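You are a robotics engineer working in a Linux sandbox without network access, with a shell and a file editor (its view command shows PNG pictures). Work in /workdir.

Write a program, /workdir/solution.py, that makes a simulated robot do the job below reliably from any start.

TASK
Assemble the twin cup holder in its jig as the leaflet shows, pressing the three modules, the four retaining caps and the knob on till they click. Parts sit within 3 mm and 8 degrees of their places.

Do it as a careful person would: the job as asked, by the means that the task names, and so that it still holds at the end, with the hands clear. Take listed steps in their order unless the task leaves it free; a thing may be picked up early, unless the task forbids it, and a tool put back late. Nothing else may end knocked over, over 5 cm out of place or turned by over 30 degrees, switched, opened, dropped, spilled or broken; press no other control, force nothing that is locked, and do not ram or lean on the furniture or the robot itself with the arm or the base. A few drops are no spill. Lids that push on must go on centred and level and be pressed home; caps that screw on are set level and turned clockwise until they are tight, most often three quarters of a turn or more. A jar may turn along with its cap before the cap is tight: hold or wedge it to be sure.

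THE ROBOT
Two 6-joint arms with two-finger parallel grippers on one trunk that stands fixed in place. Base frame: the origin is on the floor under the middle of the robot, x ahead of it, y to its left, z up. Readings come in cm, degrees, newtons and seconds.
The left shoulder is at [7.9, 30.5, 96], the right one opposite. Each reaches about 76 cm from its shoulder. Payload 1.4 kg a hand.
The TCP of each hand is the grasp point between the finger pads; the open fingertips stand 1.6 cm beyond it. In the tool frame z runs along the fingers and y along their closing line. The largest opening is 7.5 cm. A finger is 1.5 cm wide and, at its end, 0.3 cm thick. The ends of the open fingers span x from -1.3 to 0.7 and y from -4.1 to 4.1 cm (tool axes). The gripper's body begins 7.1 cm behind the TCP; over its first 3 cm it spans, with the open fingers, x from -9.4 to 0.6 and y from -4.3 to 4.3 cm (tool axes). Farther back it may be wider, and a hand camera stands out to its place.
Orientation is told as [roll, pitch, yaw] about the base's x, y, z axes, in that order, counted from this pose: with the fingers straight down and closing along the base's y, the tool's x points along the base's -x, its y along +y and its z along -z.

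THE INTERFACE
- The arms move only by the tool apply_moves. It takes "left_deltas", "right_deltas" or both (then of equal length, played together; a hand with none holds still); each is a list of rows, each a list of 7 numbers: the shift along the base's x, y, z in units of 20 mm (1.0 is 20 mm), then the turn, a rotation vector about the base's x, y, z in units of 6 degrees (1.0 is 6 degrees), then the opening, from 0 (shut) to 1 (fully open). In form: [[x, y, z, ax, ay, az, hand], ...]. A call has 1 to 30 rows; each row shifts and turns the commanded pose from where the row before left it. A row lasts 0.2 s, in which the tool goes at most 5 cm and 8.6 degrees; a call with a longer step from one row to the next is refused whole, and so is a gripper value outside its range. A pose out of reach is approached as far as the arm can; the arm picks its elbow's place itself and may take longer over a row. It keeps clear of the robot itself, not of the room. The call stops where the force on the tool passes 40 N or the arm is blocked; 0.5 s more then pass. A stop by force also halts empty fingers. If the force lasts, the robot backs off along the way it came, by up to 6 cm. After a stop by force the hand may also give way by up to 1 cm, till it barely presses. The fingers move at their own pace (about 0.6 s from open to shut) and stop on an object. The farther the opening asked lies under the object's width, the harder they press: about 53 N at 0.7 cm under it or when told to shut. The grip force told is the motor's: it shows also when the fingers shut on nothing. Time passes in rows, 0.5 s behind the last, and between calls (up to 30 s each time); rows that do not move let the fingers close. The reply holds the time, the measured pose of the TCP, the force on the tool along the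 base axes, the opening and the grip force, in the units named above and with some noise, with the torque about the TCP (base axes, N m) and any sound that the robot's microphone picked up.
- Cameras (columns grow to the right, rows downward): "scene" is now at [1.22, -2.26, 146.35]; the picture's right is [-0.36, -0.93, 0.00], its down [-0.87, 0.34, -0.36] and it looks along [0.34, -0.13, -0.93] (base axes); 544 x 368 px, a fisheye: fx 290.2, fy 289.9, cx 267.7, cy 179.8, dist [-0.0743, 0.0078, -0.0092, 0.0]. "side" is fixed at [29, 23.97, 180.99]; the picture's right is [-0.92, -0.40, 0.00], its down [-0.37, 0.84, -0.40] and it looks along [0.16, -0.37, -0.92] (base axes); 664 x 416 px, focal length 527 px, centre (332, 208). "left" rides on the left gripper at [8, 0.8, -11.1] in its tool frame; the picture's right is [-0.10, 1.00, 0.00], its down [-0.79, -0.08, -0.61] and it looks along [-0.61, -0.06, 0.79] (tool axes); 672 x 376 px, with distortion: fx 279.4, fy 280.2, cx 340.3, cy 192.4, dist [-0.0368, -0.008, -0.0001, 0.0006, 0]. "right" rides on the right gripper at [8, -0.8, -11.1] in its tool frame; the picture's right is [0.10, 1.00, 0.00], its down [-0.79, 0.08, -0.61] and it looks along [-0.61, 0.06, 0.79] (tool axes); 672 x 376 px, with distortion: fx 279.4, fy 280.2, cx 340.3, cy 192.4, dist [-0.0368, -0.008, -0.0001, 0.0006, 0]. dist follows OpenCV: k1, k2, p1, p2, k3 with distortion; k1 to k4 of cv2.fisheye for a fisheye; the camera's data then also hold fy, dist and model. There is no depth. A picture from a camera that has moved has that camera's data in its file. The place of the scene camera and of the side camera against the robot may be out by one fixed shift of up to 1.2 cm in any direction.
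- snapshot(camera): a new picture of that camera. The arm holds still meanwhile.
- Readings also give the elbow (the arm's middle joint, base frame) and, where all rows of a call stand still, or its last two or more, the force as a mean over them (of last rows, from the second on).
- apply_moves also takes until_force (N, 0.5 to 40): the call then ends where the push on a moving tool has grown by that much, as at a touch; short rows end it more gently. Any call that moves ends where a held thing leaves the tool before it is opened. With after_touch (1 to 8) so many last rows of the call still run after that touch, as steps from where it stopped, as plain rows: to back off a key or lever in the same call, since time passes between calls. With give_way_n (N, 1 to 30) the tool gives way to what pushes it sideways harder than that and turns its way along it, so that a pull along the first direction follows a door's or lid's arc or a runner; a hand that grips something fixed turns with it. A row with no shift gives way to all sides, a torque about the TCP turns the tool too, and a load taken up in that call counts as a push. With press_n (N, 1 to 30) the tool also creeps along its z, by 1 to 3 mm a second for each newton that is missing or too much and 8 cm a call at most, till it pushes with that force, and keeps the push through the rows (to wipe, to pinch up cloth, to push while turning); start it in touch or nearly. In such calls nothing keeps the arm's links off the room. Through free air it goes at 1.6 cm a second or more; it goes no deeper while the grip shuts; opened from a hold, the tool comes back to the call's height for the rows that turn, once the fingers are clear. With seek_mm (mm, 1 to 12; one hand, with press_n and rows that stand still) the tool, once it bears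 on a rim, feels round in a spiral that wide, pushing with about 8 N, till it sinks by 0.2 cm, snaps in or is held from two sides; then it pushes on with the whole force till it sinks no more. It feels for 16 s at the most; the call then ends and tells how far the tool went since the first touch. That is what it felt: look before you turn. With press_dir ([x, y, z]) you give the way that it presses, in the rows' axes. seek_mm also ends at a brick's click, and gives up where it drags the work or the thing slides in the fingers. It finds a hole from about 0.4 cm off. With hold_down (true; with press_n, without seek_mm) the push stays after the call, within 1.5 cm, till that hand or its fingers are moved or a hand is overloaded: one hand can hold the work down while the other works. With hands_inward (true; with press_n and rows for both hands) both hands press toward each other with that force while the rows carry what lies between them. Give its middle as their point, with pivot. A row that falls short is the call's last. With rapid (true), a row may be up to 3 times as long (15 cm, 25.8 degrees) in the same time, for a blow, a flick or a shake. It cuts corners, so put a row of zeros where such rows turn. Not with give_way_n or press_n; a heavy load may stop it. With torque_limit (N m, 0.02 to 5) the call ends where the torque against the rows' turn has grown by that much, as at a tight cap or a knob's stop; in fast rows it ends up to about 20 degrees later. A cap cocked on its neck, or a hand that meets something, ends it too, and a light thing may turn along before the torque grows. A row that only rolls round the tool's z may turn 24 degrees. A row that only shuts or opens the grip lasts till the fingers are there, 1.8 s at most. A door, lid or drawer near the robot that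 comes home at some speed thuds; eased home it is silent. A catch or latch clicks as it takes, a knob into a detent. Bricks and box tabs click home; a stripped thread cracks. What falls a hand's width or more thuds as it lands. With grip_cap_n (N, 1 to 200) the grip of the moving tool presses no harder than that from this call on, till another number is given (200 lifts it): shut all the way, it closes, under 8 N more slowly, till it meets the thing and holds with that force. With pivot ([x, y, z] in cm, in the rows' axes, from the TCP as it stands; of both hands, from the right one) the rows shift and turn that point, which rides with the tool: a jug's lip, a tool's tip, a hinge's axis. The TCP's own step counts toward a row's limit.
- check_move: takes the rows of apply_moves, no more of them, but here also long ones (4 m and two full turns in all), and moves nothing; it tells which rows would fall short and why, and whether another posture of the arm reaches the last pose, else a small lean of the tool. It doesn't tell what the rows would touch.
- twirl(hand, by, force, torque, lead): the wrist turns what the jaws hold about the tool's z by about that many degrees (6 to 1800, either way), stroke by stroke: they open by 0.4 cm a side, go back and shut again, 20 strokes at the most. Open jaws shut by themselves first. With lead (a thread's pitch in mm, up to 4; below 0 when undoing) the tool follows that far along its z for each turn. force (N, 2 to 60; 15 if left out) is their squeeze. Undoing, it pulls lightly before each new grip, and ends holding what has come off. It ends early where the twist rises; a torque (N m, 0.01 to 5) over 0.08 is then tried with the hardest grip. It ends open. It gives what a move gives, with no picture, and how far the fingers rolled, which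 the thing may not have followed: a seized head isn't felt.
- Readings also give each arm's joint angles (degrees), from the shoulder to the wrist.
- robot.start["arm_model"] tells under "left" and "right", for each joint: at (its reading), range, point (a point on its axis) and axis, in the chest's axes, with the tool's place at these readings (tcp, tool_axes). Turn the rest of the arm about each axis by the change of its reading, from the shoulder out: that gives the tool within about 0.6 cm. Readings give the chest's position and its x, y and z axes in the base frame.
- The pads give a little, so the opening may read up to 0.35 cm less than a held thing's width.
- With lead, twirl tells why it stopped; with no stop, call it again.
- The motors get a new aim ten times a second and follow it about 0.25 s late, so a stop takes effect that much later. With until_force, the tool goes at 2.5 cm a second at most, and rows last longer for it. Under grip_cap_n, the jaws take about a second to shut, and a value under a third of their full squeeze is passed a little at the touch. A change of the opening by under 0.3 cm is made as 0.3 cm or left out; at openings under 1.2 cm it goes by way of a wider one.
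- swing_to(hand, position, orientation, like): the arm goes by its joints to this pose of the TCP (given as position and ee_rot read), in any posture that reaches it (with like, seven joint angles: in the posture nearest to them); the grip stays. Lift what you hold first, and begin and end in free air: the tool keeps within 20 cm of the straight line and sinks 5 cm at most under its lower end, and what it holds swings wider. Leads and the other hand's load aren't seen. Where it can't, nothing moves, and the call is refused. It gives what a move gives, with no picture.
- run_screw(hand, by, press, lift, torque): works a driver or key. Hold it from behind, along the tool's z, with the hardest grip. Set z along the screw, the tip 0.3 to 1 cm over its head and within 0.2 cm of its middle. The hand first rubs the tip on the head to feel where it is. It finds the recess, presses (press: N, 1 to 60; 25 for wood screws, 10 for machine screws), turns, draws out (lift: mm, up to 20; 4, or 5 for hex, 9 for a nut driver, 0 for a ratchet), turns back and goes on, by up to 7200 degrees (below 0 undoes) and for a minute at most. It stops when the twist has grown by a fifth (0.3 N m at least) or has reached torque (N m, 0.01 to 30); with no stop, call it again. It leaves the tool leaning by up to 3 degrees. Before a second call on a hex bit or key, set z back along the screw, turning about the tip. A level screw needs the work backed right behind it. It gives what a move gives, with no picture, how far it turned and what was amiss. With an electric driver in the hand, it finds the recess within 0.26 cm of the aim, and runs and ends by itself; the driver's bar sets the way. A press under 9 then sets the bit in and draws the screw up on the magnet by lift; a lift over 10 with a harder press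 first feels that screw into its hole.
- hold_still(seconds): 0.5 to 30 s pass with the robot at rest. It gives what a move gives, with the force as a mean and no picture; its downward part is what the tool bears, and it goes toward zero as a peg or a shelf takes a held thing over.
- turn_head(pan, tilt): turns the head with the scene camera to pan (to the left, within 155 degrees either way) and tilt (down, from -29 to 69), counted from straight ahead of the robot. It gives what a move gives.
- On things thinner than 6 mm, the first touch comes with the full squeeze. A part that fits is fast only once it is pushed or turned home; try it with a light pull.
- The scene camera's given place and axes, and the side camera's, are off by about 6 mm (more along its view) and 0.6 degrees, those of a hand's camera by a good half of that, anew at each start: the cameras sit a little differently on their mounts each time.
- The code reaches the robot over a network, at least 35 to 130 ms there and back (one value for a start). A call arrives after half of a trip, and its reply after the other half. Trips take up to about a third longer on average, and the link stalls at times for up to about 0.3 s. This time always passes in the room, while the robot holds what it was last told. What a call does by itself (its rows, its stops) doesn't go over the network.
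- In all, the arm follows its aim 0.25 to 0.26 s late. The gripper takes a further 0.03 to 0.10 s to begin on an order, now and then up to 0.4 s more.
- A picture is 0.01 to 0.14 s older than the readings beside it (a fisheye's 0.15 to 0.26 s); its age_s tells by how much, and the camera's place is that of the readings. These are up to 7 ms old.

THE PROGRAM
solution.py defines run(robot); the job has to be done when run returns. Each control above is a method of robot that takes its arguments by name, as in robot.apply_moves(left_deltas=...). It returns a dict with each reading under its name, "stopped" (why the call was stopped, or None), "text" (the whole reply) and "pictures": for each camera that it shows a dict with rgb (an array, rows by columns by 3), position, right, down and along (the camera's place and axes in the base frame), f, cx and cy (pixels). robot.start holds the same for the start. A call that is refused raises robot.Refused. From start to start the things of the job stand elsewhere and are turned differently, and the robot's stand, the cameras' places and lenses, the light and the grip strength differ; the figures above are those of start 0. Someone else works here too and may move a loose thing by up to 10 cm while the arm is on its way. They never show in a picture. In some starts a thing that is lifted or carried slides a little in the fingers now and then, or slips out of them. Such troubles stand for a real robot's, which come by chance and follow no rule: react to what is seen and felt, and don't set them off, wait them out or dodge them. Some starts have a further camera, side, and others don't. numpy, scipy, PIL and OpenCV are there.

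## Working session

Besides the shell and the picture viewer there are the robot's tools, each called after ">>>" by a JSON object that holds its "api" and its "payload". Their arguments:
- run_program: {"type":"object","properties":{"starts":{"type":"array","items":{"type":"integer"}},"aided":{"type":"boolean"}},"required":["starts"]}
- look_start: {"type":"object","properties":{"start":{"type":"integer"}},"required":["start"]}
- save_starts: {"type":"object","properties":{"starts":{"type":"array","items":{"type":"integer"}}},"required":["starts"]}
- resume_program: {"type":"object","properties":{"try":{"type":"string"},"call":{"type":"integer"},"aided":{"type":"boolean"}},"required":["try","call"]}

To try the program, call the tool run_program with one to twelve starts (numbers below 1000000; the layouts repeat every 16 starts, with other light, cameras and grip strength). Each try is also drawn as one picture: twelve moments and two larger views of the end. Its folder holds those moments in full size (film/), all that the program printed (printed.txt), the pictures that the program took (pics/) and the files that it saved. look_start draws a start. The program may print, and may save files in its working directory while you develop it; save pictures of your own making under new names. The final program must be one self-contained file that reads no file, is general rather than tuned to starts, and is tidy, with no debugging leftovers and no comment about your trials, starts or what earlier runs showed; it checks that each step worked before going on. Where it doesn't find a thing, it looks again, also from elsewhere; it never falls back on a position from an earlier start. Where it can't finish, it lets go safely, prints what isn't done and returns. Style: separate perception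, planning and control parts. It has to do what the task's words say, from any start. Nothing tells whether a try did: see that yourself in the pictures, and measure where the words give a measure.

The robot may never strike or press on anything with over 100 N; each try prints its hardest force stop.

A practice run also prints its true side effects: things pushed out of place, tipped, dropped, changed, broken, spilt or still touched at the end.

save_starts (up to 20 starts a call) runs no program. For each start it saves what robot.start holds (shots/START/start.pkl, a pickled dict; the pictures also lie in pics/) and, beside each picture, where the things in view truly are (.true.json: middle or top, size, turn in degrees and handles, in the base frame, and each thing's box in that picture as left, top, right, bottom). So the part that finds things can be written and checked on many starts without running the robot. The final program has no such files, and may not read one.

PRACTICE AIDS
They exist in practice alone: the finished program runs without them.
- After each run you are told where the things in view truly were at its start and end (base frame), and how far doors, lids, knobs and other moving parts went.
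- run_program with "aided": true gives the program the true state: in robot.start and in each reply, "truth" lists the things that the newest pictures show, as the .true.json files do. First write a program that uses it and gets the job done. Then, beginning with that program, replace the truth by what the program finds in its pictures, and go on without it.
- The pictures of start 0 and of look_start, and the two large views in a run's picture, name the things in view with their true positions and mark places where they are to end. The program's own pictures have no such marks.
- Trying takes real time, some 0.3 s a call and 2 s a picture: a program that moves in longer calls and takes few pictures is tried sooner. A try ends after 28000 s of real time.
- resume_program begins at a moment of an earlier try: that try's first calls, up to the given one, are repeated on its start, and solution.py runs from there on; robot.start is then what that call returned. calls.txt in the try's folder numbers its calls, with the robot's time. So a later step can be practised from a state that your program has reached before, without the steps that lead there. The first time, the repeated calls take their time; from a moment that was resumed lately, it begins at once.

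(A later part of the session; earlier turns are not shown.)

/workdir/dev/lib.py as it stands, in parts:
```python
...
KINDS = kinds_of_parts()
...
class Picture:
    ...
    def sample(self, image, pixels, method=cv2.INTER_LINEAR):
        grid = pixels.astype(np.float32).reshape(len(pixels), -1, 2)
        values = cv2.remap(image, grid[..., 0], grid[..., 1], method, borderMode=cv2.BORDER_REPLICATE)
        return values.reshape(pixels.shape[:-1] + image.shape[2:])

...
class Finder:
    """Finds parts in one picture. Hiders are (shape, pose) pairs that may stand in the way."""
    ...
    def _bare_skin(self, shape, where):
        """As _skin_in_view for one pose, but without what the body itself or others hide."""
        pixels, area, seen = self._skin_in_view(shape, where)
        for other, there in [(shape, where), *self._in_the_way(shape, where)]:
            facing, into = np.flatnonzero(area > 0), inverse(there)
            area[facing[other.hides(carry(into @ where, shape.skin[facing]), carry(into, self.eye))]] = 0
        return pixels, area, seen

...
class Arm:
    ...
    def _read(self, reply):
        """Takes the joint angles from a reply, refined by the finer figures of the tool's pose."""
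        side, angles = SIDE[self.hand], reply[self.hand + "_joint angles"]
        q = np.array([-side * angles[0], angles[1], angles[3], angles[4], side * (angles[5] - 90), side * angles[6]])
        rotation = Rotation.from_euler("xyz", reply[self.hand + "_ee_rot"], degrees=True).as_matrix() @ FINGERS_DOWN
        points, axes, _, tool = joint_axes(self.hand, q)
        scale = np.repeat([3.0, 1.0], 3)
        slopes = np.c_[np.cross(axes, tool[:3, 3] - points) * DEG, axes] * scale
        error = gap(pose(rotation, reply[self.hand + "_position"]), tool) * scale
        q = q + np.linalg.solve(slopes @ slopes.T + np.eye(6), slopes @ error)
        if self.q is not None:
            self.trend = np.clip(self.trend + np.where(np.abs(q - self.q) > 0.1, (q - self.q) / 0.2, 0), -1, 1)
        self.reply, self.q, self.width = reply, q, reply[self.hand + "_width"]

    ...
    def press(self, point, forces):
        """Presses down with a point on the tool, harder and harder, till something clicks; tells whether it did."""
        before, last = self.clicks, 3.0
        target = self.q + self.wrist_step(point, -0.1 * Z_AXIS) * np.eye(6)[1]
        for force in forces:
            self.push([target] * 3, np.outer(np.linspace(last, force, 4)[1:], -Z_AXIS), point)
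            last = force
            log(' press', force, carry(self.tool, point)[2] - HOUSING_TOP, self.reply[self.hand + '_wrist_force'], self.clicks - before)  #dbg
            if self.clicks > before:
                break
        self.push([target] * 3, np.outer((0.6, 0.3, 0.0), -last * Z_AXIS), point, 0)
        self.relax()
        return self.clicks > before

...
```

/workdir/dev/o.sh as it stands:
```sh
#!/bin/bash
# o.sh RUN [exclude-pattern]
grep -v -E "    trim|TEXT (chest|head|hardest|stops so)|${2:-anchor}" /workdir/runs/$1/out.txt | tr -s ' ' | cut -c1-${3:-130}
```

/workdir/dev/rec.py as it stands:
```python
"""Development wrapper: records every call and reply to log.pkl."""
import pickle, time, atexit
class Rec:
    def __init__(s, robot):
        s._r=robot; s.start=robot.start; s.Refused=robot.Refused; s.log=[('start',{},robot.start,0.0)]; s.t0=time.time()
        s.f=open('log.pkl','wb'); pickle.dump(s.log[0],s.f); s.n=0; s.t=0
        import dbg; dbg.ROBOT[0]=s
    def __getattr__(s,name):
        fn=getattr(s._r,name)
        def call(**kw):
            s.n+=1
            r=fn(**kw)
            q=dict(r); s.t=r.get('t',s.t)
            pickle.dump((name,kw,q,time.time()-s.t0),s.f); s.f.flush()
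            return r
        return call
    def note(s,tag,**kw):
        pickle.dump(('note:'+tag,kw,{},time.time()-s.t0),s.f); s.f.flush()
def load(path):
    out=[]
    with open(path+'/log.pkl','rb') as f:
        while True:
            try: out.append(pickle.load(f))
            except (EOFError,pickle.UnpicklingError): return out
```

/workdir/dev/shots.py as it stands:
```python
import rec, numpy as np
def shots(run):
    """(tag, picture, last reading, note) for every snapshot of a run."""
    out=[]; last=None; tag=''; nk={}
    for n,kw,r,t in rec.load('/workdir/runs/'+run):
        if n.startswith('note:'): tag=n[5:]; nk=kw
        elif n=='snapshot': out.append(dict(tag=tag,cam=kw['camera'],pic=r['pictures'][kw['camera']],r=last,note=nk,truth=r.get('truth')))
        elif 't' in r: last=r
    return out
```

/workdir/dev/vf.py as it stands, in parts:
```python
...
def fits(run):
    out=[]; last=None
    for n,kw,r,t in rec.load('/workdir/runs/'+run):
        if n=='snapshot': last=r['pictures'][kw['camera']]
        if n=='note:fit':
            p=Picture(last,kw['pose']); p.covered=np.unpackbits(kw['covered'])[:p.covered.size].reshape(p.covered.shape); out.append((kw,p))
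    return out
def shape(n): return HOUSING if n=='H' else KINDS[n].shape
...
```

```bash
cd /workdir/dev; ./o.sh 017_start10 'anchor|cand' 150 | sed -n '91,140p'; echo; ./o.sh 017_start8 'anchor|cand' 150 | grep -E "press|poke|placed|regrip"
```

```text
317 locate dimmer #63 .64 .46 .30 [-.02 -.05 .26 -.20 .03 .24]
469 at [5.33 -1.13 -5.00 6.48 -53.65 -47.04]
470 grip .00 1.80
474 SETBACK Setback('the grip missed a dimmer')
474 plan dimmer right lean 40 40 cost 16.53 place None .00 pad [.00 .00 1.75]
478 locate dimmer #64 .75 .40 .76 [.26 .15 -.22 -2.25 2.25 1.04]
479 TEXT stopped in row 5 (right hand): the arm was blocked (forearm on something outside); the commanded pose is now the measured one
480 SETBACK Halted('stopped in row 5 (right hand): the arm was blocked (forearm on something outside); the commanded pose is now the measured one')
480 plan dimmer right lean 40 40 cost 16.50 place None .00 pad [.00 .00 1.75]
489 locate dimmer #66 .55 .04 1.00 [2.95 -.86 .05 .37 -.47 -179.19]
489 plan dimmer right lean 35 35 cost 17.45 place None .00 pad [.00 .00 2.27]
495 locate dimmer #67 .80 .32 .96 [-.21 -.03 .11 -1.07 .23 -.85]
499 at [.10 -.09 .03 -.21 -.20 .03]
500 grip 4.53 4.55
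502 held #68 .79 .92 75 [-.16 .00 -.10 .17 -.80 -.34]
514 set [-.51 .10 .21 .33 .75 .06]
518 plan dimmer right lean 25 55 cost 9.36 place None .00 pad [.00 -.00 1.75]
525 locate dimmer #69 .69 .48 1.00 [-.20 .20 -.05 .15 -.10 2.85]
569 at [1.46 -5.63 -27.78 -5.54 29.41 41.67]
570 grip .00 1.80
572 SETBACK Setback('the grip missed a dimmer')
572 plan dimmer right lean 25 55 cost 9.36 place None .00 pad [.00 -.00 1.75]
575 locate dimmer #70 .08 .48 1.00 [.03 .02 .08 -.50 -.33 -2.59]
575 SETBACK Setback('a dimmer is not where it should be')
579 plan dimmer right lean 25 55 cost 9.36 place None .00 pad [.00 -.00 1.75]
584 locate dimmer #72 .09 .60 .30 [-.29 .17 .16 -.10 .23 -1.15]
584 SETBACK Setback('a dimmer is not where it should be')
590 plan dimmer right lean 25 55 cost 9.36 place None .00 pad [.00 -.00 1.75]
595 locate dimmer #73 .25 .56 .30 [-.11 .20 .17 -.16 -.10 -1.41]
595 SETBACK Setback('a dimmer is not where it should be')
599 plan dimmer right lean 25 55 cost 9.36 place None .00 pad [.00 -.00 1.75]
604 locate dimmer #75 .33 .48 .30 [-.70 -.12 -.04 .17 -.45 -1.17]
604 SETBACK Setback('a dimmer is not where it should be')
610 plan dimmer right lean 25 55 cost 9.36 place None .00 pad [.00 -.00 1.75]
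615 locate dimmer #76 .08 .28 .30 [-.08 .19 .12 -.29 .24 -1.32]
615 SETBACK Setback('a dimmer is not where it should be')
618 plan dimmer right lean 25 55 cost 9.36 place None .00 pad [.00 -.00 1.75]
624 locate dimmer #78 .28 .52 .30 [-.41 .12 .37 .41 -.55 -.90]
624 SETBACK Setback('a dimmer is not where it should be')
630 plan dimmer right lean 25 55 cost 9.36 place None .00 pad [.00 -.00 1.75]
635 locate dimmer #79 .27 .44 .30 [-.10 .19 .21 -.19 -.03 -.56]
635 SETBACK Setback('a dimmer is not where it should be')
635 CRASH Traceback (most recent call last):
 File "solution.py", line 2570, in run
 else: job.fit_one(KINDS[name]); log('DONE',name)
 ~~~~~~~~~~~^^^^^^^^^^^^^
 File "solution.py", line 2515, in fit_one
 self.handler.advance(min(world.loose(kind), key=lambda p: norm(p.middle - world.housing[:3, 3])))
 ~~~~~~~~~~~~~~~~~~~~^^^^^^^^^^^^^^^^^^^^^^^^^^^^^^^^^^^^^^^^^^^^^^^^^^^^^^^^^^^^^^^^^^^^^^^^^^^^^
 File "solution.py", line 2470, in advance

153 placed #29 .83 .83 447 [-.14 .09 .01 -.25 .15 .00]
334 regrip 1.91 -1.12
336 press 10 -2.56 [.5, -.5, 11.5] 0
338 press 18 -2.53 [3.5, 1.3, 10.3] 0
339 press 26 -2.72 [2.3, -.1, 16.5] 0
340 press 33 -3.01 [2.2, .6, 22.6] 0
347 placed #68 .73 .82 67 [.02 -.02 1.03 .30 .66 .41]
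356 poke [-.14 .16 .63]
357 press 10 1.35 [1.4, .3, 12.4] 0
358 press 18 1.15 [.1, .3, 19.8] 0
360 press 26 .82 [1.2, -.7, 25.2] 0
361 press 33 .65 [4.1, 1.5, 28.2] 0
365 placed #71 .70 .84 56 [-.01 -.01 .60 .70 -.83 .53]
423 placed #84 .97 .93 87 [-.04 -.01 -.13 -.24 -.23 .48]
```

```bash
cd /workdir/dev; ./o.sh 017_start0 'anchor|cand' 150 | head -60; cat dv.py
```

```text
65 STATE 49 cpu 30.79
65 STOCK []
65 plan dimmer right lean 25 55 cost 11.37 place None .00 pad [.00 -.00 1.75]
94 locate dimmer #22 .92 .80 .30 [-.08 -.02 -.07 .32 -.10 .81]
99 at [-.24 .13 -.05 -.01 .57 .06]
100 grip 1.71 1.80
102 held #23 .64 .64 75 [-.06 .05 -.13 -.29 2.00 .68]
110 set [-.11 -.14 .09 -.40 .23 -.30]
114 plan dimmer right lean 40 40 cost 4.11 place 0 1.00 pad [.00 .00 1.75]
116 locate dimmer #24 .98 .46 1.00 [-.04 .33 .24 -1.27 -.12 .45]
121 at [.22 .03 .22 -.23 -.40 -.01]
122 grip 1.71 1.80
124 held #25 .48 .79 68 [-.25 .01 -.10 .02 -1.98 .03]
130 held #27 .07 .81 68 [.02 .00 -.02 -.03 1.12 .01]
139 hover [-1.00 -1.00] [-.42 -.39 .31]
141 touch [-.24 -.38 -.18]
142 bias [-.18 -.25 -.30]
144 right [.11 .20 -.13]
145 sunk [.17 .23 -.20]
146 held #29 .07 .66 67 [-.03 .00 -.01 -.02 -.29 .01]
146 seen [.26 .24 .04]
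146 ATTEMPT dimmer 0 False False
148 held #31 .07 .66 68 [.03 -.00 .00 .01 .58 -.03]
152 hover [-1.00 1.00] [-.37 -.25 .22]
154 touch [-.21 -.33 -.29]
155 bias [-.11 -.12 -.41]
157 right [.12 -.16 -.23]
158 sunk [.42 -.17 -.22]
159 held #33 .07 .76 68 [.00 .01 -.00 -.03 .12 .03]
159 seen [.50 -.31 .05]
159 ATTEMPT dimmer 1 False False
161 held #35 .07 .75 68 [.00 -.00 .00 -.01 -.05 -.01]
167 hover [-1.00 -1.00] [-.40 -.35 .34]
169 touch [-.22 -.29 -.28]
170 bias [-.12 -.20 -.43]
172 right [.17 .21 -.24]
173 sunk [.47 .19 -.27]
174 held #37 .07 .78 68 [.02 .00 -.00 -.02 .54 .01]
174 seen [.23 .24 .06]
174 ATTEMPT dimmer 2 False False
177 held #39 .07 .79 68 [-.02 .00 -.00 -.02 -.55 .00]
183 hover [-1.00 1.00] [-.31 -.26 .29]
184 touch [-.12 -.26 -.22]
186 bias [-.05 -.09 -.37]
187 right [.12 -.21 -.20]
188 sunk [.20 -.21 -.26]
189 held #41 .07 .78 68 [-.00 -.00 -.00 -.03 .10 .02]
189 seen [.31 -.31 .03]
189 ATTEMPT dimmer 3 False False
191 held #43 .07 .75 68 [.01 -.00 .00 .02 .11 -.04]
198 hover [-1.00 1.00] [-.34 -.28 .27]
199 touch [-.13 -.34 -.34]
200 bias [.14 .13 -.72]
202 right [-.08 .01 -.83]
203 sunk [-.07 .00 -.83]
204 held #45 .04 .74 39 [-.02 -.00 -.00 -.00 -.28 .01]
204 seen [.00 -.01 -.60]
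204 ATTEMPT dimmer 4 True True
207 regrip 1.71 -1.44
209 press 10 -2.41 [-.2, .0, 10.8] 0
"""Development helpers."""
import sys; sys.path.insert(0,'/workdir/dev')
from lib import *
from shots import shots
import rec, pickle, time
np.set_printoptions(precision=2,suppress=True,linewidth=170)
def gam(im,g=0.6): return (255*(im/255.)**g).astype('u1')
def save(im,f='/tmp/a.png'): cv2.imwrite(f,np.ascontiguousarray(im[...,::-1]))
def told(r,h): return pose(Rotation.from_euler('xyz',r[h+'_ee_rot'],degrees=True).as_matrix()@FINGERS_DOWN,r[h+'_position'])
def tiles(ims,cols):
    ims=list(ims)
    while len(ims)%cols: ims.append(ims[0]*0)
    return np.vstack([np.hstack(ims[i:i+cols]) for i in range(0,len(ims),cols)])
def crop(pic,centre,half,size=300,marks=(),text='',g=.7):
    """zoomed crop round a 3-D point; marks: list of (points3d, colour)"""
    c=pic.project(np.array(centre,float)); w=half*280/norm(centre-pic.pose[:3,3]); k=size/(2*w)
    M=np.array([[k,0,size/2-k*c[0]],[0,k,size/2-k*c[1]]]); im=cv2.warpAffine(gam(pic.rgb,g),M,(size,size),flags=cv2.INTER_CUBIC)
    for P,col in marks:
        if len(P):
            for u in pic.project(P)@M[:,:2].T+M[:,2]:
                if np.abs(u).max()<5000: cv2.circle(im,(int(u[0]*8),int(u[1]*8)),8,col,-1,cv2.LINE_AA,3)
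    for i,t in enumerate(text.split('\n')): cv2.putText(im,t,(3,12+13*i),0,.42,(255,255,0),1,cv2.LINE_AA)
    return im
def marks(pic,shape,where,col=(255,0,255),others=()): return (carry(where,shape.points[edges_in_view(pic,shape,where,others)]),col)
def upright(pic,centre,half,size=300,marks=(),text='',g=.7,up=(0,0,1),gain=1.):
    """virtual pinhole view aimed at a 3-D point, with 'up' upward"""
    centre=np.array(centre,float); e=pic.pose[:3,3]; z=unit(centre-e); x=unit(np.cross(z,up)); y=np.cross(z,x); d=norm(centre-e)
    u=(np.arange(size)-size/2+.5)/size*2*half; P=centre+u[None,:,None]*x+u[:,None,None]*y
    im=gam(np.clip(pic.sample(pic.rgb,pic.project(P),cv2.INTER_CUBIC)*gain,0,255),g)
    for Q,col in marks:
        if len(Q):
            v=np.asarray(Q)-e; v=np.c_[v@x,v@y]/(v@z)[:,None]*d/half*size/2+size/2-.5
            for w in v:
                if np.abs(w).max()<5000: cv2.circle(im,(int(w[0]*8),int(w[1]*8)),7,col,-1,cv2.LINE_AA,3)
    for i,t in enumerate(text.split('\n')): cv2.putText(im,t,(3,12+13*i),0,.42,(255,255,0),1,cv2.LINE_AA)
    return im
def escore(pic,shape,where,others=(),cap=.08,mean=False):
    i=edges_in_view(pic,shape,where,others)
    if len(i)<2: return 0.
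    px,n=pic.normals(carry(where,shape.points[i]),shape.tangents[i]@where[:3,:3].T)
    o,s,l=pic.edge_strength(px,n,1); v=np.sqrt(np.minimum(s[:,len(o)//2]/l.mean(1),3*cap)/cap)
    return v.mean() if mean else v.sum()
def scan(make,P,views,keys,span,n=9,rounds=2,refit=None,mean=True):
    P=dict(P)
    for r in range(rounds):
        for k in keys:
            sp=(span[k] if isinstance(span,dict) else span)/(1+r); xs=P[k]+np.linspace(-sp,sp,n); sc=[]
            for x in xs:
                sh=make({**P,k:x}); sc.append(sum(escore(p,sh,w,mean=mean) for p,w in views))
            sc=np.array(sc); j=int(np.clip(sc.argmax(),1,n-2)); c=np.polyfit(xs[j-1:j+2]-xs[j],sc[j-1:j+2],2)
            P[k]=float(xs[j]+np.clip(-c[1]/2/min(c[0],-1e-9),-sp/4,sp/4))
        if refit: views=refit(make(P),views)
        print({k:round(v,3) for k,v in P.items()},flush=True)
    return P,views
MASK=np.zeros((376,672),'u1')
cv2.fillPoly(MASK,[np.array([[120,305],[160,245],[262,148],[276,150],[264,300],[345,296],[345,335],[405,335],[408,165],[422,162],[545,300],[480,376],[130,376]])],1)
def load_views(run):
    """pictures of a data run with their readings; housing pose"""
    L=rec.load('/workdir/runs/'+run); H=[kw['H'] for n,kw,r,t in L if n=='note:H'][0]; start=L[0][2]
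    return [s for s in shots(run)],H,start
def calibrate(run,h,verbose=False):
    S,H,start=load_views(run); S=[s for s in S if s['cam']==h]
    cal=Calibration(h,fit_camera_mount(Picture(start['pictures'][h]),camera_mount(h),7.5)); out=[]
    for s in S:
        n=s['note']; p=Picture(s['pic'],n['tool']@cal.mount); p.cover_hand(n['tool'],n['width']); f=fit_housing(p,H,.5 if len(out)>2 else 1.5)
        s['p']=p; s['f']=f; s['ok']=f.support>.75 and f.count>200
        if s['ok']:
            e=gap(cal.tool(n['q'],n['trend']),H@inverse(f.pose)@p.pose@inverse(cal.camera())); cal.learn(n['q'],n['trend'],p,f,H); s['pred']=e; out.append(s)
    for s in S:
        n=s['note']; s['model']=cal.tool(n['q'],n['trend'])@cal.camera()
        if s['ok']: s['true']=H@inverse(s['f'].pose)@s['p'].pose; s['res']=gap(s['model']@inverse(cal.camera()),s['true']@inverse(cal.camera()))
    return cal,S,H,start
def kind_of(n):
    for k in ('knob','mat','ring','finger','bezel','charger','lamp','dimmer','cap'):
        if k in n: return 'grip finger' if k=='finger' else k
def pic_of(v,key='pose'):
    p=Picture(v['pic'],v[key]); p.cover_hand(v[key]@inverse(v['model'])@v['tool'],v['width']); return p
def plot(series,xr,yr,size=(260,240),title=''):
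    """series: list of (x,y,colour[,line])"""
    w,h=size; im=np.full((h,w,3),255,'u1'); X=lambda x:(np.asarray(x)-xr[0])/(xr[1]-xr[0])*w; Y=lambda y:h-(np.asarray(y)-yr[0])/(yr[1]-yr[0])*h
    for r,f,vert in ((xr,X,1),(yr,Y,0)):
        st=10**np.floor(np.log10((r[1]-r[0])/2.5)); st*=5 if (r[1]-r[0])/st>20 else 2 if (r[1]-r[0])/st>10 else 1
        for v in np.arange(np.ceil(r[0]/st)*st,r[1],st):
            c=int(f(v)); col=(120,)*3 if abs(v)<1e-9 else (220,)*3
            cv2.line(im,(c,0),(c,h),col) if vert else cv2.line(im,(0,c),(w,c),col)
            cv2.putText(im,f'{v:.3g}' if abs(v)>1e-9 else '0',(c+1,h-3) if vert else (1,c-1),0,.3,(0,0,0),1,cv2.LINE_AA)
    for s in series:
        P=np.c_[X(s[0]),Y(s[1])].clip(-1000,3000)
        if len(s)>3: cv2.polylines(im,[np.int32(P*8)],False,s[2],1,cv2.LINE_AA,3)
        for p in P: cv2.circle(im,(int(p[0]*8),int(p[1]*8)),14,s[2],-1,cv2.LINE_AA,3)
    cv2.putText(im,title,(25,12),0,.42,(0,0,0),1,cv2.LINE_AA); cv2.rectangle(im,(0,0),(w-1,h-1),(0,0,0)); return im
```

```bash
cd /workdir/dev; cat > calls.py <<'E'
"""python calls.py RUN t0 t1 [every]: readings of the calls in a time span"""
from dv import *
L=rec.load('/workdir/runs/'+sys.argv[1]); t0,t1=map(float,sys.argv[2:4]); ev=int(sys.argv[4]) if len(sys.argv)>4 else 1; k=0
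for n,kw,r,t in L:
    if 't' in r and t0<=r['t']<=t1:
        k+=1
        if (k-1)%ev: continue
        h='left' if 'left_deltas' in kw or kw.get('hand',kw.get('camera'))=='left' else 'right'
        rows=np.array(kw.get(h+'_deltas',[[0]*7]))
        print(f"{r['t']:.0f}",n[:5],h[0],len(rows),np.round(rows[:,:6].sum(0)*np.repeat([2,6],3),1),r[h+'_position'],r[h+'_joint angles'],r[h+'_wrist_force'],r[h+'_width'],(r['stopped'] or '')[:70])
E
python calls.py 017_start10 312 345; python calls.py 017_start10 520 535
```

```text
313 apply r 14 [ 7.6 -5.5  2.9 -6.6 29.4 67.7] [40.64, -53.39, 90.48] [-22.1, 44.7, 0.0, 64.9, 77.3, 107.5, -60.8] [-6.5, 2.5, -0.7] 7.5 
316 apply r 30 [ -1.2   2.3  -7.3  -6.8 -61.5 -53.2] [40.57, -53.48, 94.65] [-22.3, 44.1, 0.0, 56.3, 86.1, 107.4, -60.8] [-1.7, 1.2, -2.0] 3.03 
317 apply r 3 [-0.1  0.1 -2.8  0.   0.   0. ] [40.14, -53.31, 91.99] [-22.3, 44.3, 0.0, 62.3, 81.4, 107.4, -60.8] [6.1, -2.3, 0.1] 3.03 
318 apply r 30 [ 0.8 -1.5  5.7 -8.6 26.4 21.3] [40.47, -53.6, 94.44] [-21.3, 44.4, 0.0, 57.7, 86.0, 110.3, -63.1] [-6.3, 0.8, -1.1] 3.03 
325 apply r 29 [ -0.9   1.6  -8.7  10.1 -27.  -21.8] [39.04, -51.94, 84.62] [-28.0, 33.7, 0.0, 91.6, 49.5, 91.6, -49.8] [4.4, -2.5, 0.3] 3.03 
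326 apply r 30 [ 0.3 -0.9  5.6 -6.2 19.9 17.5] [39.02, -52.7, 92.78] [-19.9, 44.7, 0.0, 63.3, 86.1, 112.6, -65.3] [-6.6, 1.9, -0.8] 3.03 
333 apply r 30 [ -0.4   0.7  -4.8   5.7 -14.8 -12.7] [38.48, -52.2, 87.84] [-23.4, 40.9, 0.0, 76.3, 70.4, 103.1, -59.9] [3.4, -0.5, 1.3] 3.03 
336 apply r 13 [ 0.1  0.1 -0.8  1.1 -5.4 -4.2] [38.38, -52.01, 86.27] [-24.8, 39.1, 0.0, 81.4, 64.0, 99.5, -57.5] [4.9, -2.3, 0.0] 3.03 
338 apply r 30 [-0.2 -1.   7.2 -8.8 32.2 27.6] [37.92, -52.43, 92.04] [-19.1, 44.7, 0.0, 67.2, 86.2, 115.2, -67.5] [-6.7, 0.4, -1.0] 3.03 
344 apply r 30 [  0.7   0.1  -2.9   4.6 -20.4 -15.3] [38.45, -52.38, 88.24] [-23.3, 40.3, 0.0, 76.5, 70.5, 103.8, -61.0] [5.4, -2.0, 0.4] 3.03 
524 apply r 30 [-0.7  0.4  4.5 10.5 60.5 88.7] [36.25, -49.31, 99.17] [-20.5, 29.8, 0.0, 68.5, 86.9, 105.8, -44.9] [-4.1, 2.1, -2.6] 3.03 
525 apply r 4 [-0.3  0.1 -7.7  0.   0.   0. ] [36.07, -49.42, 92.2] [-20.6, 30.2, 0.0, 83.8, 71.2, 106.0, -45.4] [0.7, 0.6, 1.7] 3.03 
526 apply r 18 [-0.4  0.4 -3.  -0.3  0.3  3.1] [34.53, -47.15, 101.11] [-20.5, 22.6, 0.0, 72.8, 86.2, 103.2, -31.6] [-0.6, -0.3, -1.6] 3.03 
527 apply r 30 [ -1.    2.    9.2   0.   -7.1 -13.4] [34.14, -46.8, 101.13] [-20.6, 22.6, 0.0, 72.7, 87.3, 102.7, -30.3] [-0.7, -0.2, -1.6] 3.03 
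532 apply r 18 [ 2.3 -2.4 -8.7 -0.8  5.2 13.4] [36.62, -48.89, 93.93] [-20.5, 27.2, 0.0, 83.0, 71.3, 104.3, -42.1] [-1.6, -0.9, 1.4] 3.03 
533 apply r 30 [-1.3  0.7  0.6  1.1  0.7 -1.6] [35.38, -46.91, 102.05] [-20.9, 23.1, 0.0, 69.0, 87.3, 101.2, -29.1] [1.4, 0.0, -0.6] 3.03 
534 apply r 4 [ 1.3 -0.7 -0.6 -0.8 -0.8  1.7] [36.03, -47.16, 102.45] [-20.9, 23.1, 0.0, 67.8, 86.5, 101.2, -29.4] [-0.6, 0.5, -0.2] 3.03 
```

```bash
cd /workdir/dev; python - <<'E'
from dv import *
L=rec.load('/workdir/runs/017_start10')
for n,kw,r,t in L:
    if 't' in r and 315<r['t']<316.6: print(r['text'][:300],'...',r['text'][-300:]); print([k for k in r])
print([ (j['range']) for j in L[0][2]['arm_model']['right']['joints']] if 'joints' in L[0][2]['arm_model']['right'] else L[0][2]['arm_model']['right'])
E
./o.sh 017_start0 'anchor|cand' 150 | sed -n '61,110p'
```

```text
t: 315.9
left_position: [23.85, 31.62, 99.34]
left_ee_rot: [-2.7, 3.2, 0.9]
left_wrist_force: [0.1, -0.5, 0.4]
left_ft_torque: [-0.03, -0.02, 0.0]
left_width: 7.5
left_finger_force: 0.1
left_joint angles: [-6.1, -7.6, 0.0, 109.3, 81.7, 87.6, -5.3]
left_elbow: [4.5, 29.8, 122.21]
right_position: [40. ... ar as the arm can: row 4 (row 4: joint 4 at its end (1 is at the shoulder); short by 1.6 cm and 0.0 degrees)
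right joints allow a turn about the tool's z of: [0.0, -50.0]
chest position: [-0.01, -0.0, 96.0]
chest axes: [[1.0, 0.0, 0.0], [0.0, 1.0, 0.0], [0.0, 0.0, 1.0]]
head pan, tilt: [-20.2, 50.2]
['stopped', 'text', 't', 'left_position', 'left_ee_rot', 'left_wrist_force', 'left_ft_torque', 'left_width', 'left_finger_force', 'left_joint angles', 'left_elbow', 'right_position', 'right_ee_rot', 'right_wrist_force', 'right_ft_torque', 'right_width', 'right_finger_force', 'right_joint angles', 'right_elbow', 'right hand out of reach, approached as far as the arm can', "right joints allow a turn about the tool's z of", 'chest position', 'chest axes', 'head pan, tilt', 'truth', 'pictures']
{'at': [22.28, 1.94, 0.0, 90.92, 87.15, 89.17, 21.93], 'range': [[-148.0, 173.0], [-88.0, 118.0], [0.0, 0.0], [2.0, 175.0], [-88.0, 88.0], [2.0, 178.0], [-118.0, 118.0]], 'point': [[6.0, -30.0, -4.09], [7.85, -29.24, 0.0], [7.85, -29.24, 0.0], [8.68, -28.9, 26.38], [31.6, -19.51, 31.16], [35.25, -18.02, 23.76], [31.58, -19.47, 20.23]], 'axis': [[0.0, 0.0, 1.0], [-0.3791, 0.9254, 0.0], [0.0, 0.0, 0.0], [-0.3791, 0.9254, 0.0], [-0.3791, 0.9254, 0.0], [-0.9254, -0.3791, 0.0001], [-0.0056, 0.0134, -0.9999]], 'slides': [False, False, False, False, False, False, False], 'tcp': [27.1, -19.32, 7.15], 'tool_axes': [[-1.0, -0.0061, 0.0055], [-0.006, 0.9999, 0.0135], [-0.0056, 0.0134, -0.9999]]}
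211 TEXT stopped in row 4 (right hand): the arm was blocked (hand on something outside); the commanded pose is now the measured one
221 set [-.17 .21 -.12 .41 .56 .15]
225 SETBACK Halted('stopped in row 4 (right hand): the arm was blocked (hand on something outside); the commanded pose is now the measured one')
225 plan dimmer right lean 35 35 cost 3.01 place 0 1.00 pad [.00 .00 1.75]
227 locate dimmer #46 1.00 .60 1.00 [-.05 -.33 .24 -.95 .06 .19]
227 plan dimmer right lean 40 40 cost 4.12 place 0 1.00 pad [.00 .00 1.75]
228 locate dimmer #47 .98 .58 1.00 [-.03 .10 .25 -1.05 -.02 -.13]
233 at [.32 -.18 .37 -.22 -.74 .11]
234 grip 1.71 1.80
236 held #48 .35 .79 63 [-.19 .03 -.16 -.22 1.45 .24]
242 held #50 .06 .84 63 [.01 .00 .01 -.04 -.15 .04]
247 hover [-1.00 1.00] [-.33 -.26 .33]
249 touch [-.15 -.29 -.25]
250 bias [-.05 -.12 -.38]
252 right [.13 -.21 -.19]
253 sunk [.31 -.24 -.25]
254 held #52 .06 .79 63 [-.03 .00 -.00 -.00 -.67 .00]
254 seen [.33 -.32 .04]
254 ATTEMPT dimmer 0 False False
256 held #54 .06 .77 62 [-.02 -.00 -.00 .01 -.46 -.01]
263 hover [-1.00 1.00] [-.40 -.28 .32]
265 touch [-.18 -.34 -.28]
266 bias [-.06 -.06 -.43]
268 right [-.12 .10 -.64]
269 sunk [-.05 .05 -.71]
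269 held #56 .04 .79 38 [-.05 .00 -.01 .00 -1.10 .00]
269 seen [.04 .01 -.39]
269 ATTEMPT dimmer 1 True False
272 held #58 .06 .80 61 [.02 -.00 .01 .01 .37 -.01]
278 hover [-1.00 -1.00] [-.38 -.31 .31]
279 touch [-.23 -.33 -.22]
281 bias [-.13 -.25 -.39]
282 right [.14 .30 -.21]
284 sunk [.18 .26 -.28]
284 held #60 .06 .72 61 [-.00 .00 -.00 .01 -.02 -.01]
284 seen [.26 .27 .02]
284 ATTEMPT dimmer 2 False False
286 held #62 .06 .72 61 [-.00 -.01 -.00 .03 .03 -.04]
291 hover [-1.00 1.00] [-.43 -.17 .25]
292 touch [-.27 -.22 -.29]
294 bias [-.15 .05 -.42]
295 right [-.12 .07 -.62]
296 sunk [-.09 .02 -.67]
297 held #64 .04 .66 38 [-.00 -.00 -.00 .01 .04 -.01]
297 seen [-.00 .02 -.42]
297 ATTEMPT dimmer 3 True False
299 held #66 .06 .80 61 [-.00 .00 .00 .02 -.14 -.02]
308 hover [-1.00 -1.00] [-.32 -.29 .21]
309 touch [-.20 -.29 -.20]
310 bias [-.11 -.18 -.37]
```

```bash
cd /workdir/dev; python vf.py 017_start10:54,56,59+017_start8:68,71,84+017_start0:45,29 2.8 1 380
```

```text
(no output)
```

View /tmp/a.png

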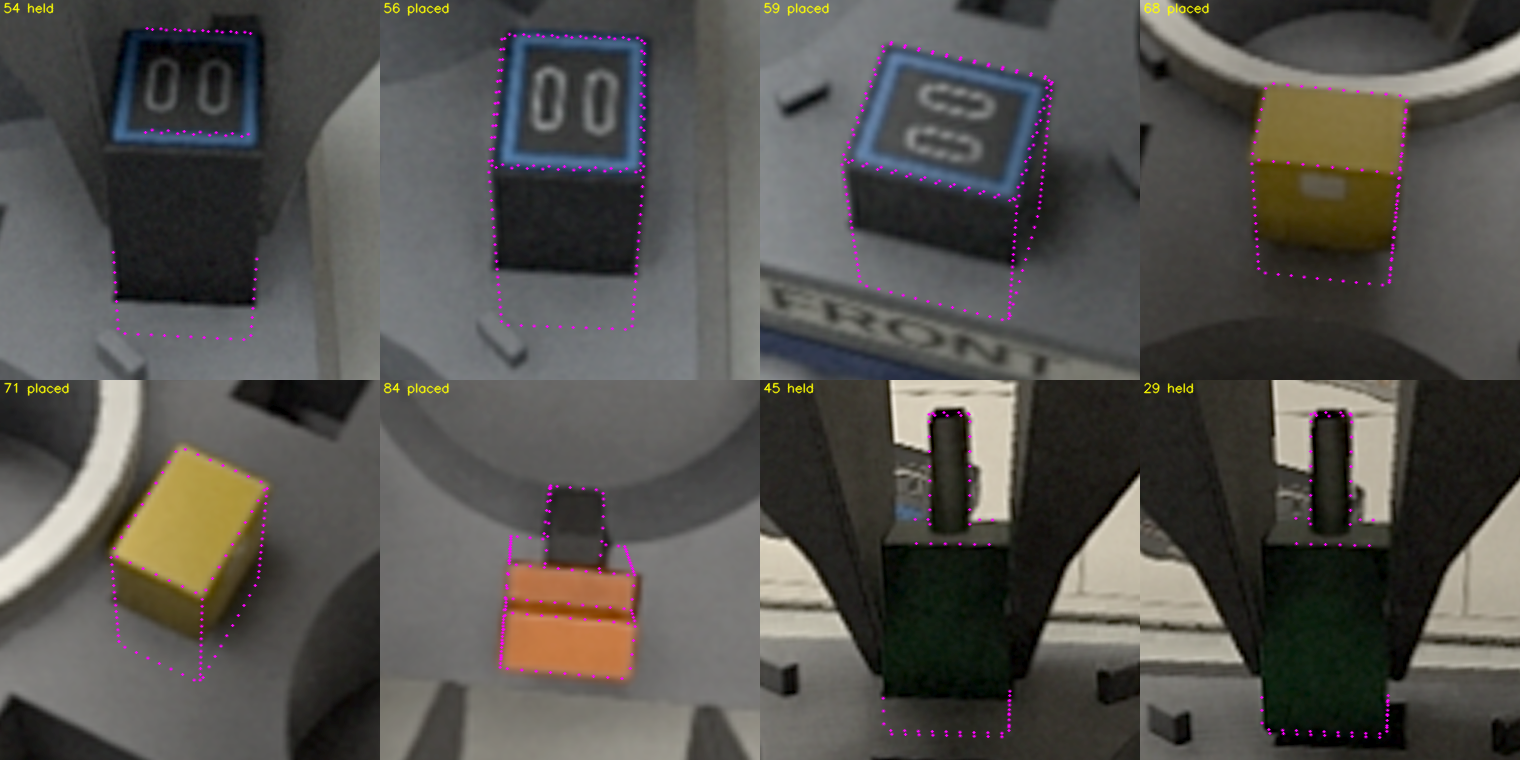

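```bash
cd /workdir/dev; python calls.py 017_start0 203 213; for s in 5 6 12; do echo == $s; ./o.sh 017_start$s 'anchor|cand' 140 | head -42; done
```

```text
203 apply r 2 [ 0.2 -0.2 -0.1  0.1 -1.2 -0.4] [53.58, -16.91, 82.55] [18.0, 32.5, 0.0, 108.1, -2.7, 102.1, 16.6] [-3.2, -0.3, 7.2] 1.71 
204 apply r 1 [ 1.5  0.5  3.1  0.2 -4.7  0.3] [53.64, -16.9, 82.78] [18.1, 32.3, 0.0, 108.0, -2.6, 102.3, 16.5] [-2.3, -0.8, 3.0] 1.71 
205 apply r 1 [0. 0. 0. 0. 0. 0.] [53.69, -16.9, 82.83] [18.0, 32.3, 0.0, 108.0, -2.7, 102.3, 16.5] [0.6, 0.9, 0.9] 2.39 
206 apply r 4 [ 0.7  0.2  2.4  0.4 -1.9 -0. ] [53.77, -16.93, 83.04] [18.0, 32.0, 0.0, 107.9, -2.5, 102.4, 16.4] [0.3, 1.2, -2.1] 2.39 
207 apply r 1 [0. 0. 0. 0. 0. 0.] [53.77, -16.91, 83.06] [18.1, 32.0, 0.0, 107.9, -2.5, 102.4, 16.5] [1.2, 1.0, 0.5] 1.71 
209 apply r 5 [-6.4 -1.8 -8.6 -4.7 16.5  0.7] [53.4, -16.82, 82.3] [18.2, 32.8, 0.0, 108.1, -2.4, 102.1, 16.6] [-0.2, 0.0, 10.8] 1.71 
211 apply r 4 [-2.7 -1.2 -0.8 -2.3  6.1  0.5] [53.63, -16.88, 82.75] [18.1, 32.4, 0.0, 107.9, -2.6, 102.3, 16.5] [-1.5, -0.7, 2.7] 1.71 stopped in row 4 (right hand): the arm was blocked (hand on something 
212 swing r 1 [0 0 0 0 0 0] [53.67, -16.84, 82.81] [18.2, 32.3, 0.0, 107.9, -2.6, 102.3, 16.5] [-1.6, -0.6, 1.6] 1.71 
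== 5
71 STATE 50 cpu 30.36
71 STOCK []
71 FAR mat 73.45
71 plan mat left drag lean 53 53 cost 47.55 place None .00 pad [1.80 .13 1.22]
102 locate mat #20 .84 1.00 .30 [.07 .03 -.92 .90 1.44 .65]
108 on [-.39 .41 -1.05 .37 1.45 .40]
112 dragged [-9.64 2.25 -1.51 .37 2.10 .51] [-8.92 1.71 .00]
120 FAR mat 71.57
120 plan mat left drag lean 52 52 cost 46.56 place None .00 pad [1.24 .69 1.14]
124 locate mat #21 .84 1.00 .30 [1.63 -.32 -.87 1.18 1.42 18.78]
124 plan mat left drag lean 62 62 cost 47.81 place None .00 pad [.74 -.02 2.66]
127 locate mat #22 .83 1.00 .30 [-.06 .04 -.94 1.01 1.71 .29]
132 on [-.36 .42 -1.00 .34 1.16 .18]
136 dragged [-9.16 .56 -.57 .37 .65 .25] [-8.95 .14 .00]
142 FAR grip finger 65.43
142 plan grip finger left lean 45 45 cost 8.20 place 1 .00 pad [-.25 .00 2.80]
145 locate grip finger #23 -.17 1.00 .30 [.03 -.05 .03 -.02 -.01 -8.26]
145 CRASH Traceback (most recent call last):
 File "solution.py", line 2568, in run
 job.handler.advance(p)
 ~~~~~~~~~~~~~~~~~~~^^^
 File "solution.py", line 2470, in advance
 arm, move = self._approach(part)
 ~~~~~~~~~~~~~~^^^^^^
 File "solution.py", line 2362, in _approach
 raise self._lose(part, part.middle)
<run_path>.Setback: a grip finger is not where it should be

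== 6
68 STATE 50 cpu 33.37
68 STOCK []
68 FAR grip finger 73.14
68 plan grip finger left drag lean 70 70 cost 51.34 place None .00 pad [1.11 .19 4.84]
102 locate grip finger #21 .84 .44 .30 [1.02 .18 -.69 .66 -.73 27.71]
102 plan grip finger left drag lean 75 75 cost 52.76 place None .00 pad [.82 -.44 6.87]
104 locate grip finger #22 .43 .06 .30 [-.75 -.61 .07 -.01 -.29 16.01]
104 CRASH Traceback (most recent call last):
 File "solution.py", line 2568, in run
 job.handler.advance(p)
 ~~~~~~~~~~~~~~~~~~~^^^
 File "solution.py", line 2470, in advance
 arm, move = self._approach(part)
 ~~~~~~~~~~~~~~^^^^^^
 File "solution.py", line 2362, in _approach
 raise self._lose(part, part.middle)
<run_path>.Setback: a grip finger is not where it should be

== 12
70 STATE 50 cpu 30.42
70 STOCK []
70 FAR charger 72.10
70 plan charger right lean 100 10 cost 1000.32 place 0 .00 pad [.00 .00 2.90]
70 CRASH Traceback (most recent call last):
 File "solution.py", line 2568, in run
 job.handler.advance(p)
 ~~~~~~~~~~~~~~~~~~~^^^
 File "solution.py", line 2470, in advance
 arm, move = self._approach(part)
 ~~~~~~~~~~~~~~^^^^^^
 File "solution.py", line 2356, in _approach
 raise Setback(f"a {part.kind.name} lies out of reach")
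<run_path>.Setback: a charger lies out of reach
```

```bash
cd /workdir/dev; python vf.py 017_start5:23,21+017_start6:21,22+017_start10:61,63,70,72 5 1 380
```

```text
(no output)
```

View /tmp/a.png

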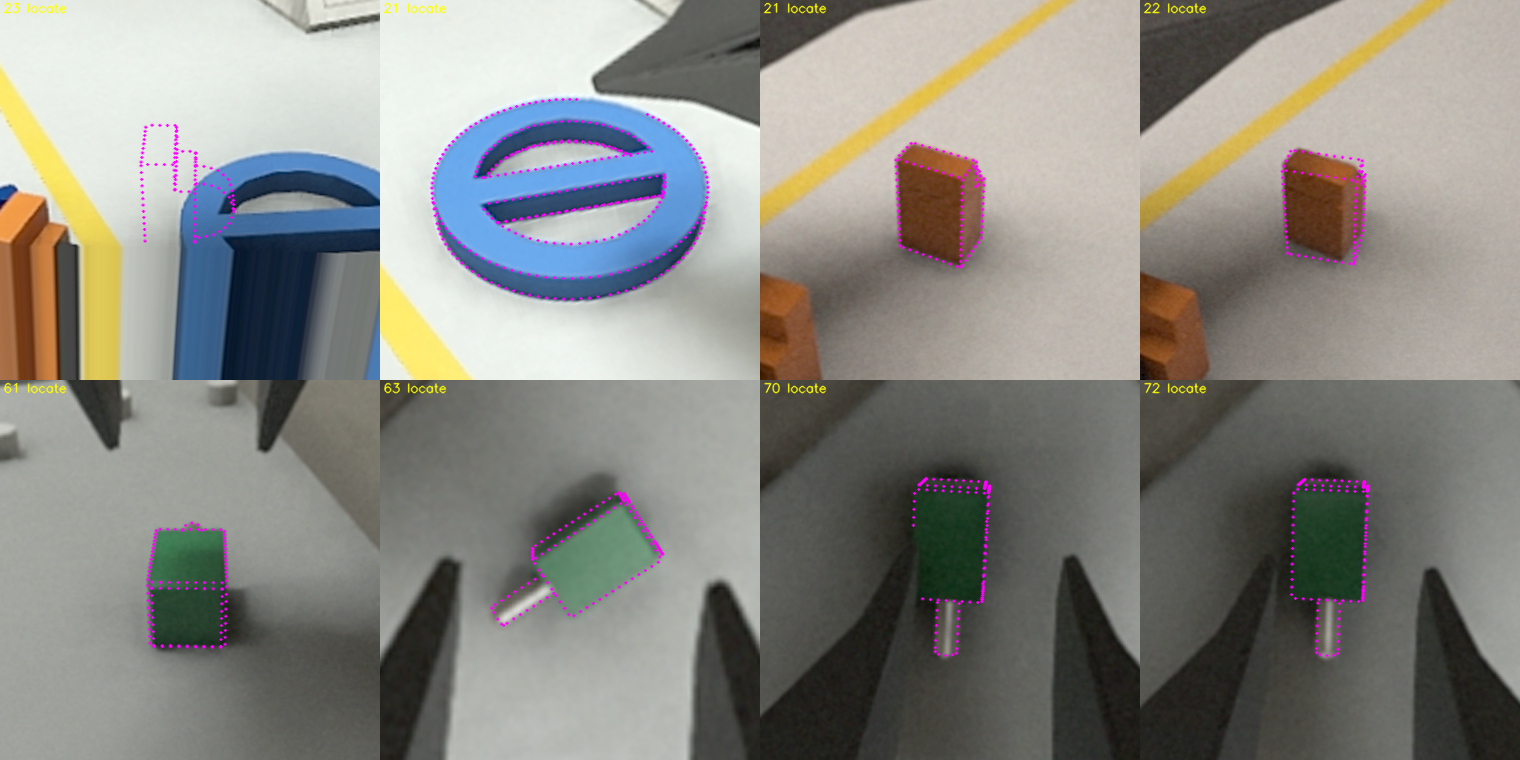

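```bash
cd /workdir/dev; python - <<'E'
from vf import *
import glob
def hsv(p):
    tone = cv2.GaussianBlur(p.tone, (0, 0), 0.7); few = tone[::4, ::4].reshape(-1, 3); grey = few.mean(1)
    white = np.median(few[(np.ptp(few, axis=1) < 0.35 * grey) & (grey >= np.median(grey))], 0)
    return cv2.cvtColor(tone * (white.mean() / white), cv2.COLOR_RGB2HSV),white
R={}
for s in (0,5,6,8,10,12):
    F=fits(f'017_start{s}')
    for i,(kw,p) in enumerate(F):
        n,w=kw['bodies'][0]
        if n in('H','bezel'): continue
        k=KINDS[n]; f=Finder(p); px,area,seen=f._bare_skin(k.shape,w); H,white=hsv(p)
        m=(area>0)&(k.shape.colours==k.colour)
        if m.sum()<20: continue
        v=p.sample(H,px[m]); ch=v[:,1]*v[:,2]
        R.setdefault((s,n,kw['what']),[]).append([*np.percentile(v[:,0],[20,80]),np.percentile(v[:,1],25),np.percentile(ch,25),np.percentile(ch,75),np.median(v[:,2]),white.mean()])
for k,v in R.items(): print(k,len(v),np.median(v,0).round(2))
E
```

```text
(0, 'dimmer', 'locate') 14 [131.47 144.56   0.3   14.89  26.43  46.89  94.53]
(0, 'dimmer', 'held') 39 [ 96.01 133.69   0.15   4.14   8.51  14.76 101.62]
(5, 'mat', 'locate') 3 [215.73 216.78   0.66  68.45 155.61 200.83 218.27]
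(5, 'grip finger', 'locate') 1 [206.5  216.19   0.03   5.56   6.88 207.7  209.63]
(6, 'grip finger', 'locate') 2 [ 17.8   21.9    0.47  37.38  53.5   72.85 132.68]
(8, 'lamp', 'locate') 5 [ 45.35  47.43   0.56  43.27  78.45  93.8  111.71]
(8, 'ring', 'locate') 1 [ 62.88 225.19   0.01   1.24   3.8  113.31 133.52]
(8, 'ring', 'held') 3 [215.88 221.95   0.11   8.06  17.73 110.57  91.06]
(8, 'ring', 'placed') 1 [215.28 220.37   0.11   8.47  22.9   94.96  92.74]
(8, 'lamp', 'held') 17 [ 42.09  46.16   0.43  18.55  50.3   53.46 145.86]
(8, 'lamp', 'placed') 2 [ 42.92  46.02   0.34  10.12  53.74  48.7  164.16]
(8, 'grip finger', 'locate') 3 [ 18.42  20.24   0.62  30.13  57.73  59.19 133.18]
(8, 'grip finger', 'held') 3 [ 18.64  23.09   0.36  19.35 102.19  94.5  135.83]
(8, 'grip finger', 'placed') 1 [ 17.28 176.88   0.35  33.43 100.99 105.59 128.77]
(10, 'charger', 'locate') 4 [105.04 234.82   0.03   0.74   7.56  26.36 112.52]
(10, 'charger', 'held') 16 [174.5  230.19   0.06   0.93   2.25  15.07 108.25]
(10, 'charger', 'placed') 2 [203.11 223.48   0.08   1.51   8.64  38.93 138.55]
(10, 'dimmer', 'locate') 13 [134.73 144.17   0.26  10.57  22.07  39.41  96.66]
(10, 'dimmer', 'held') 1 [115.27 145.02   0.22   8.5   41.48  50.8  117.52]
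```

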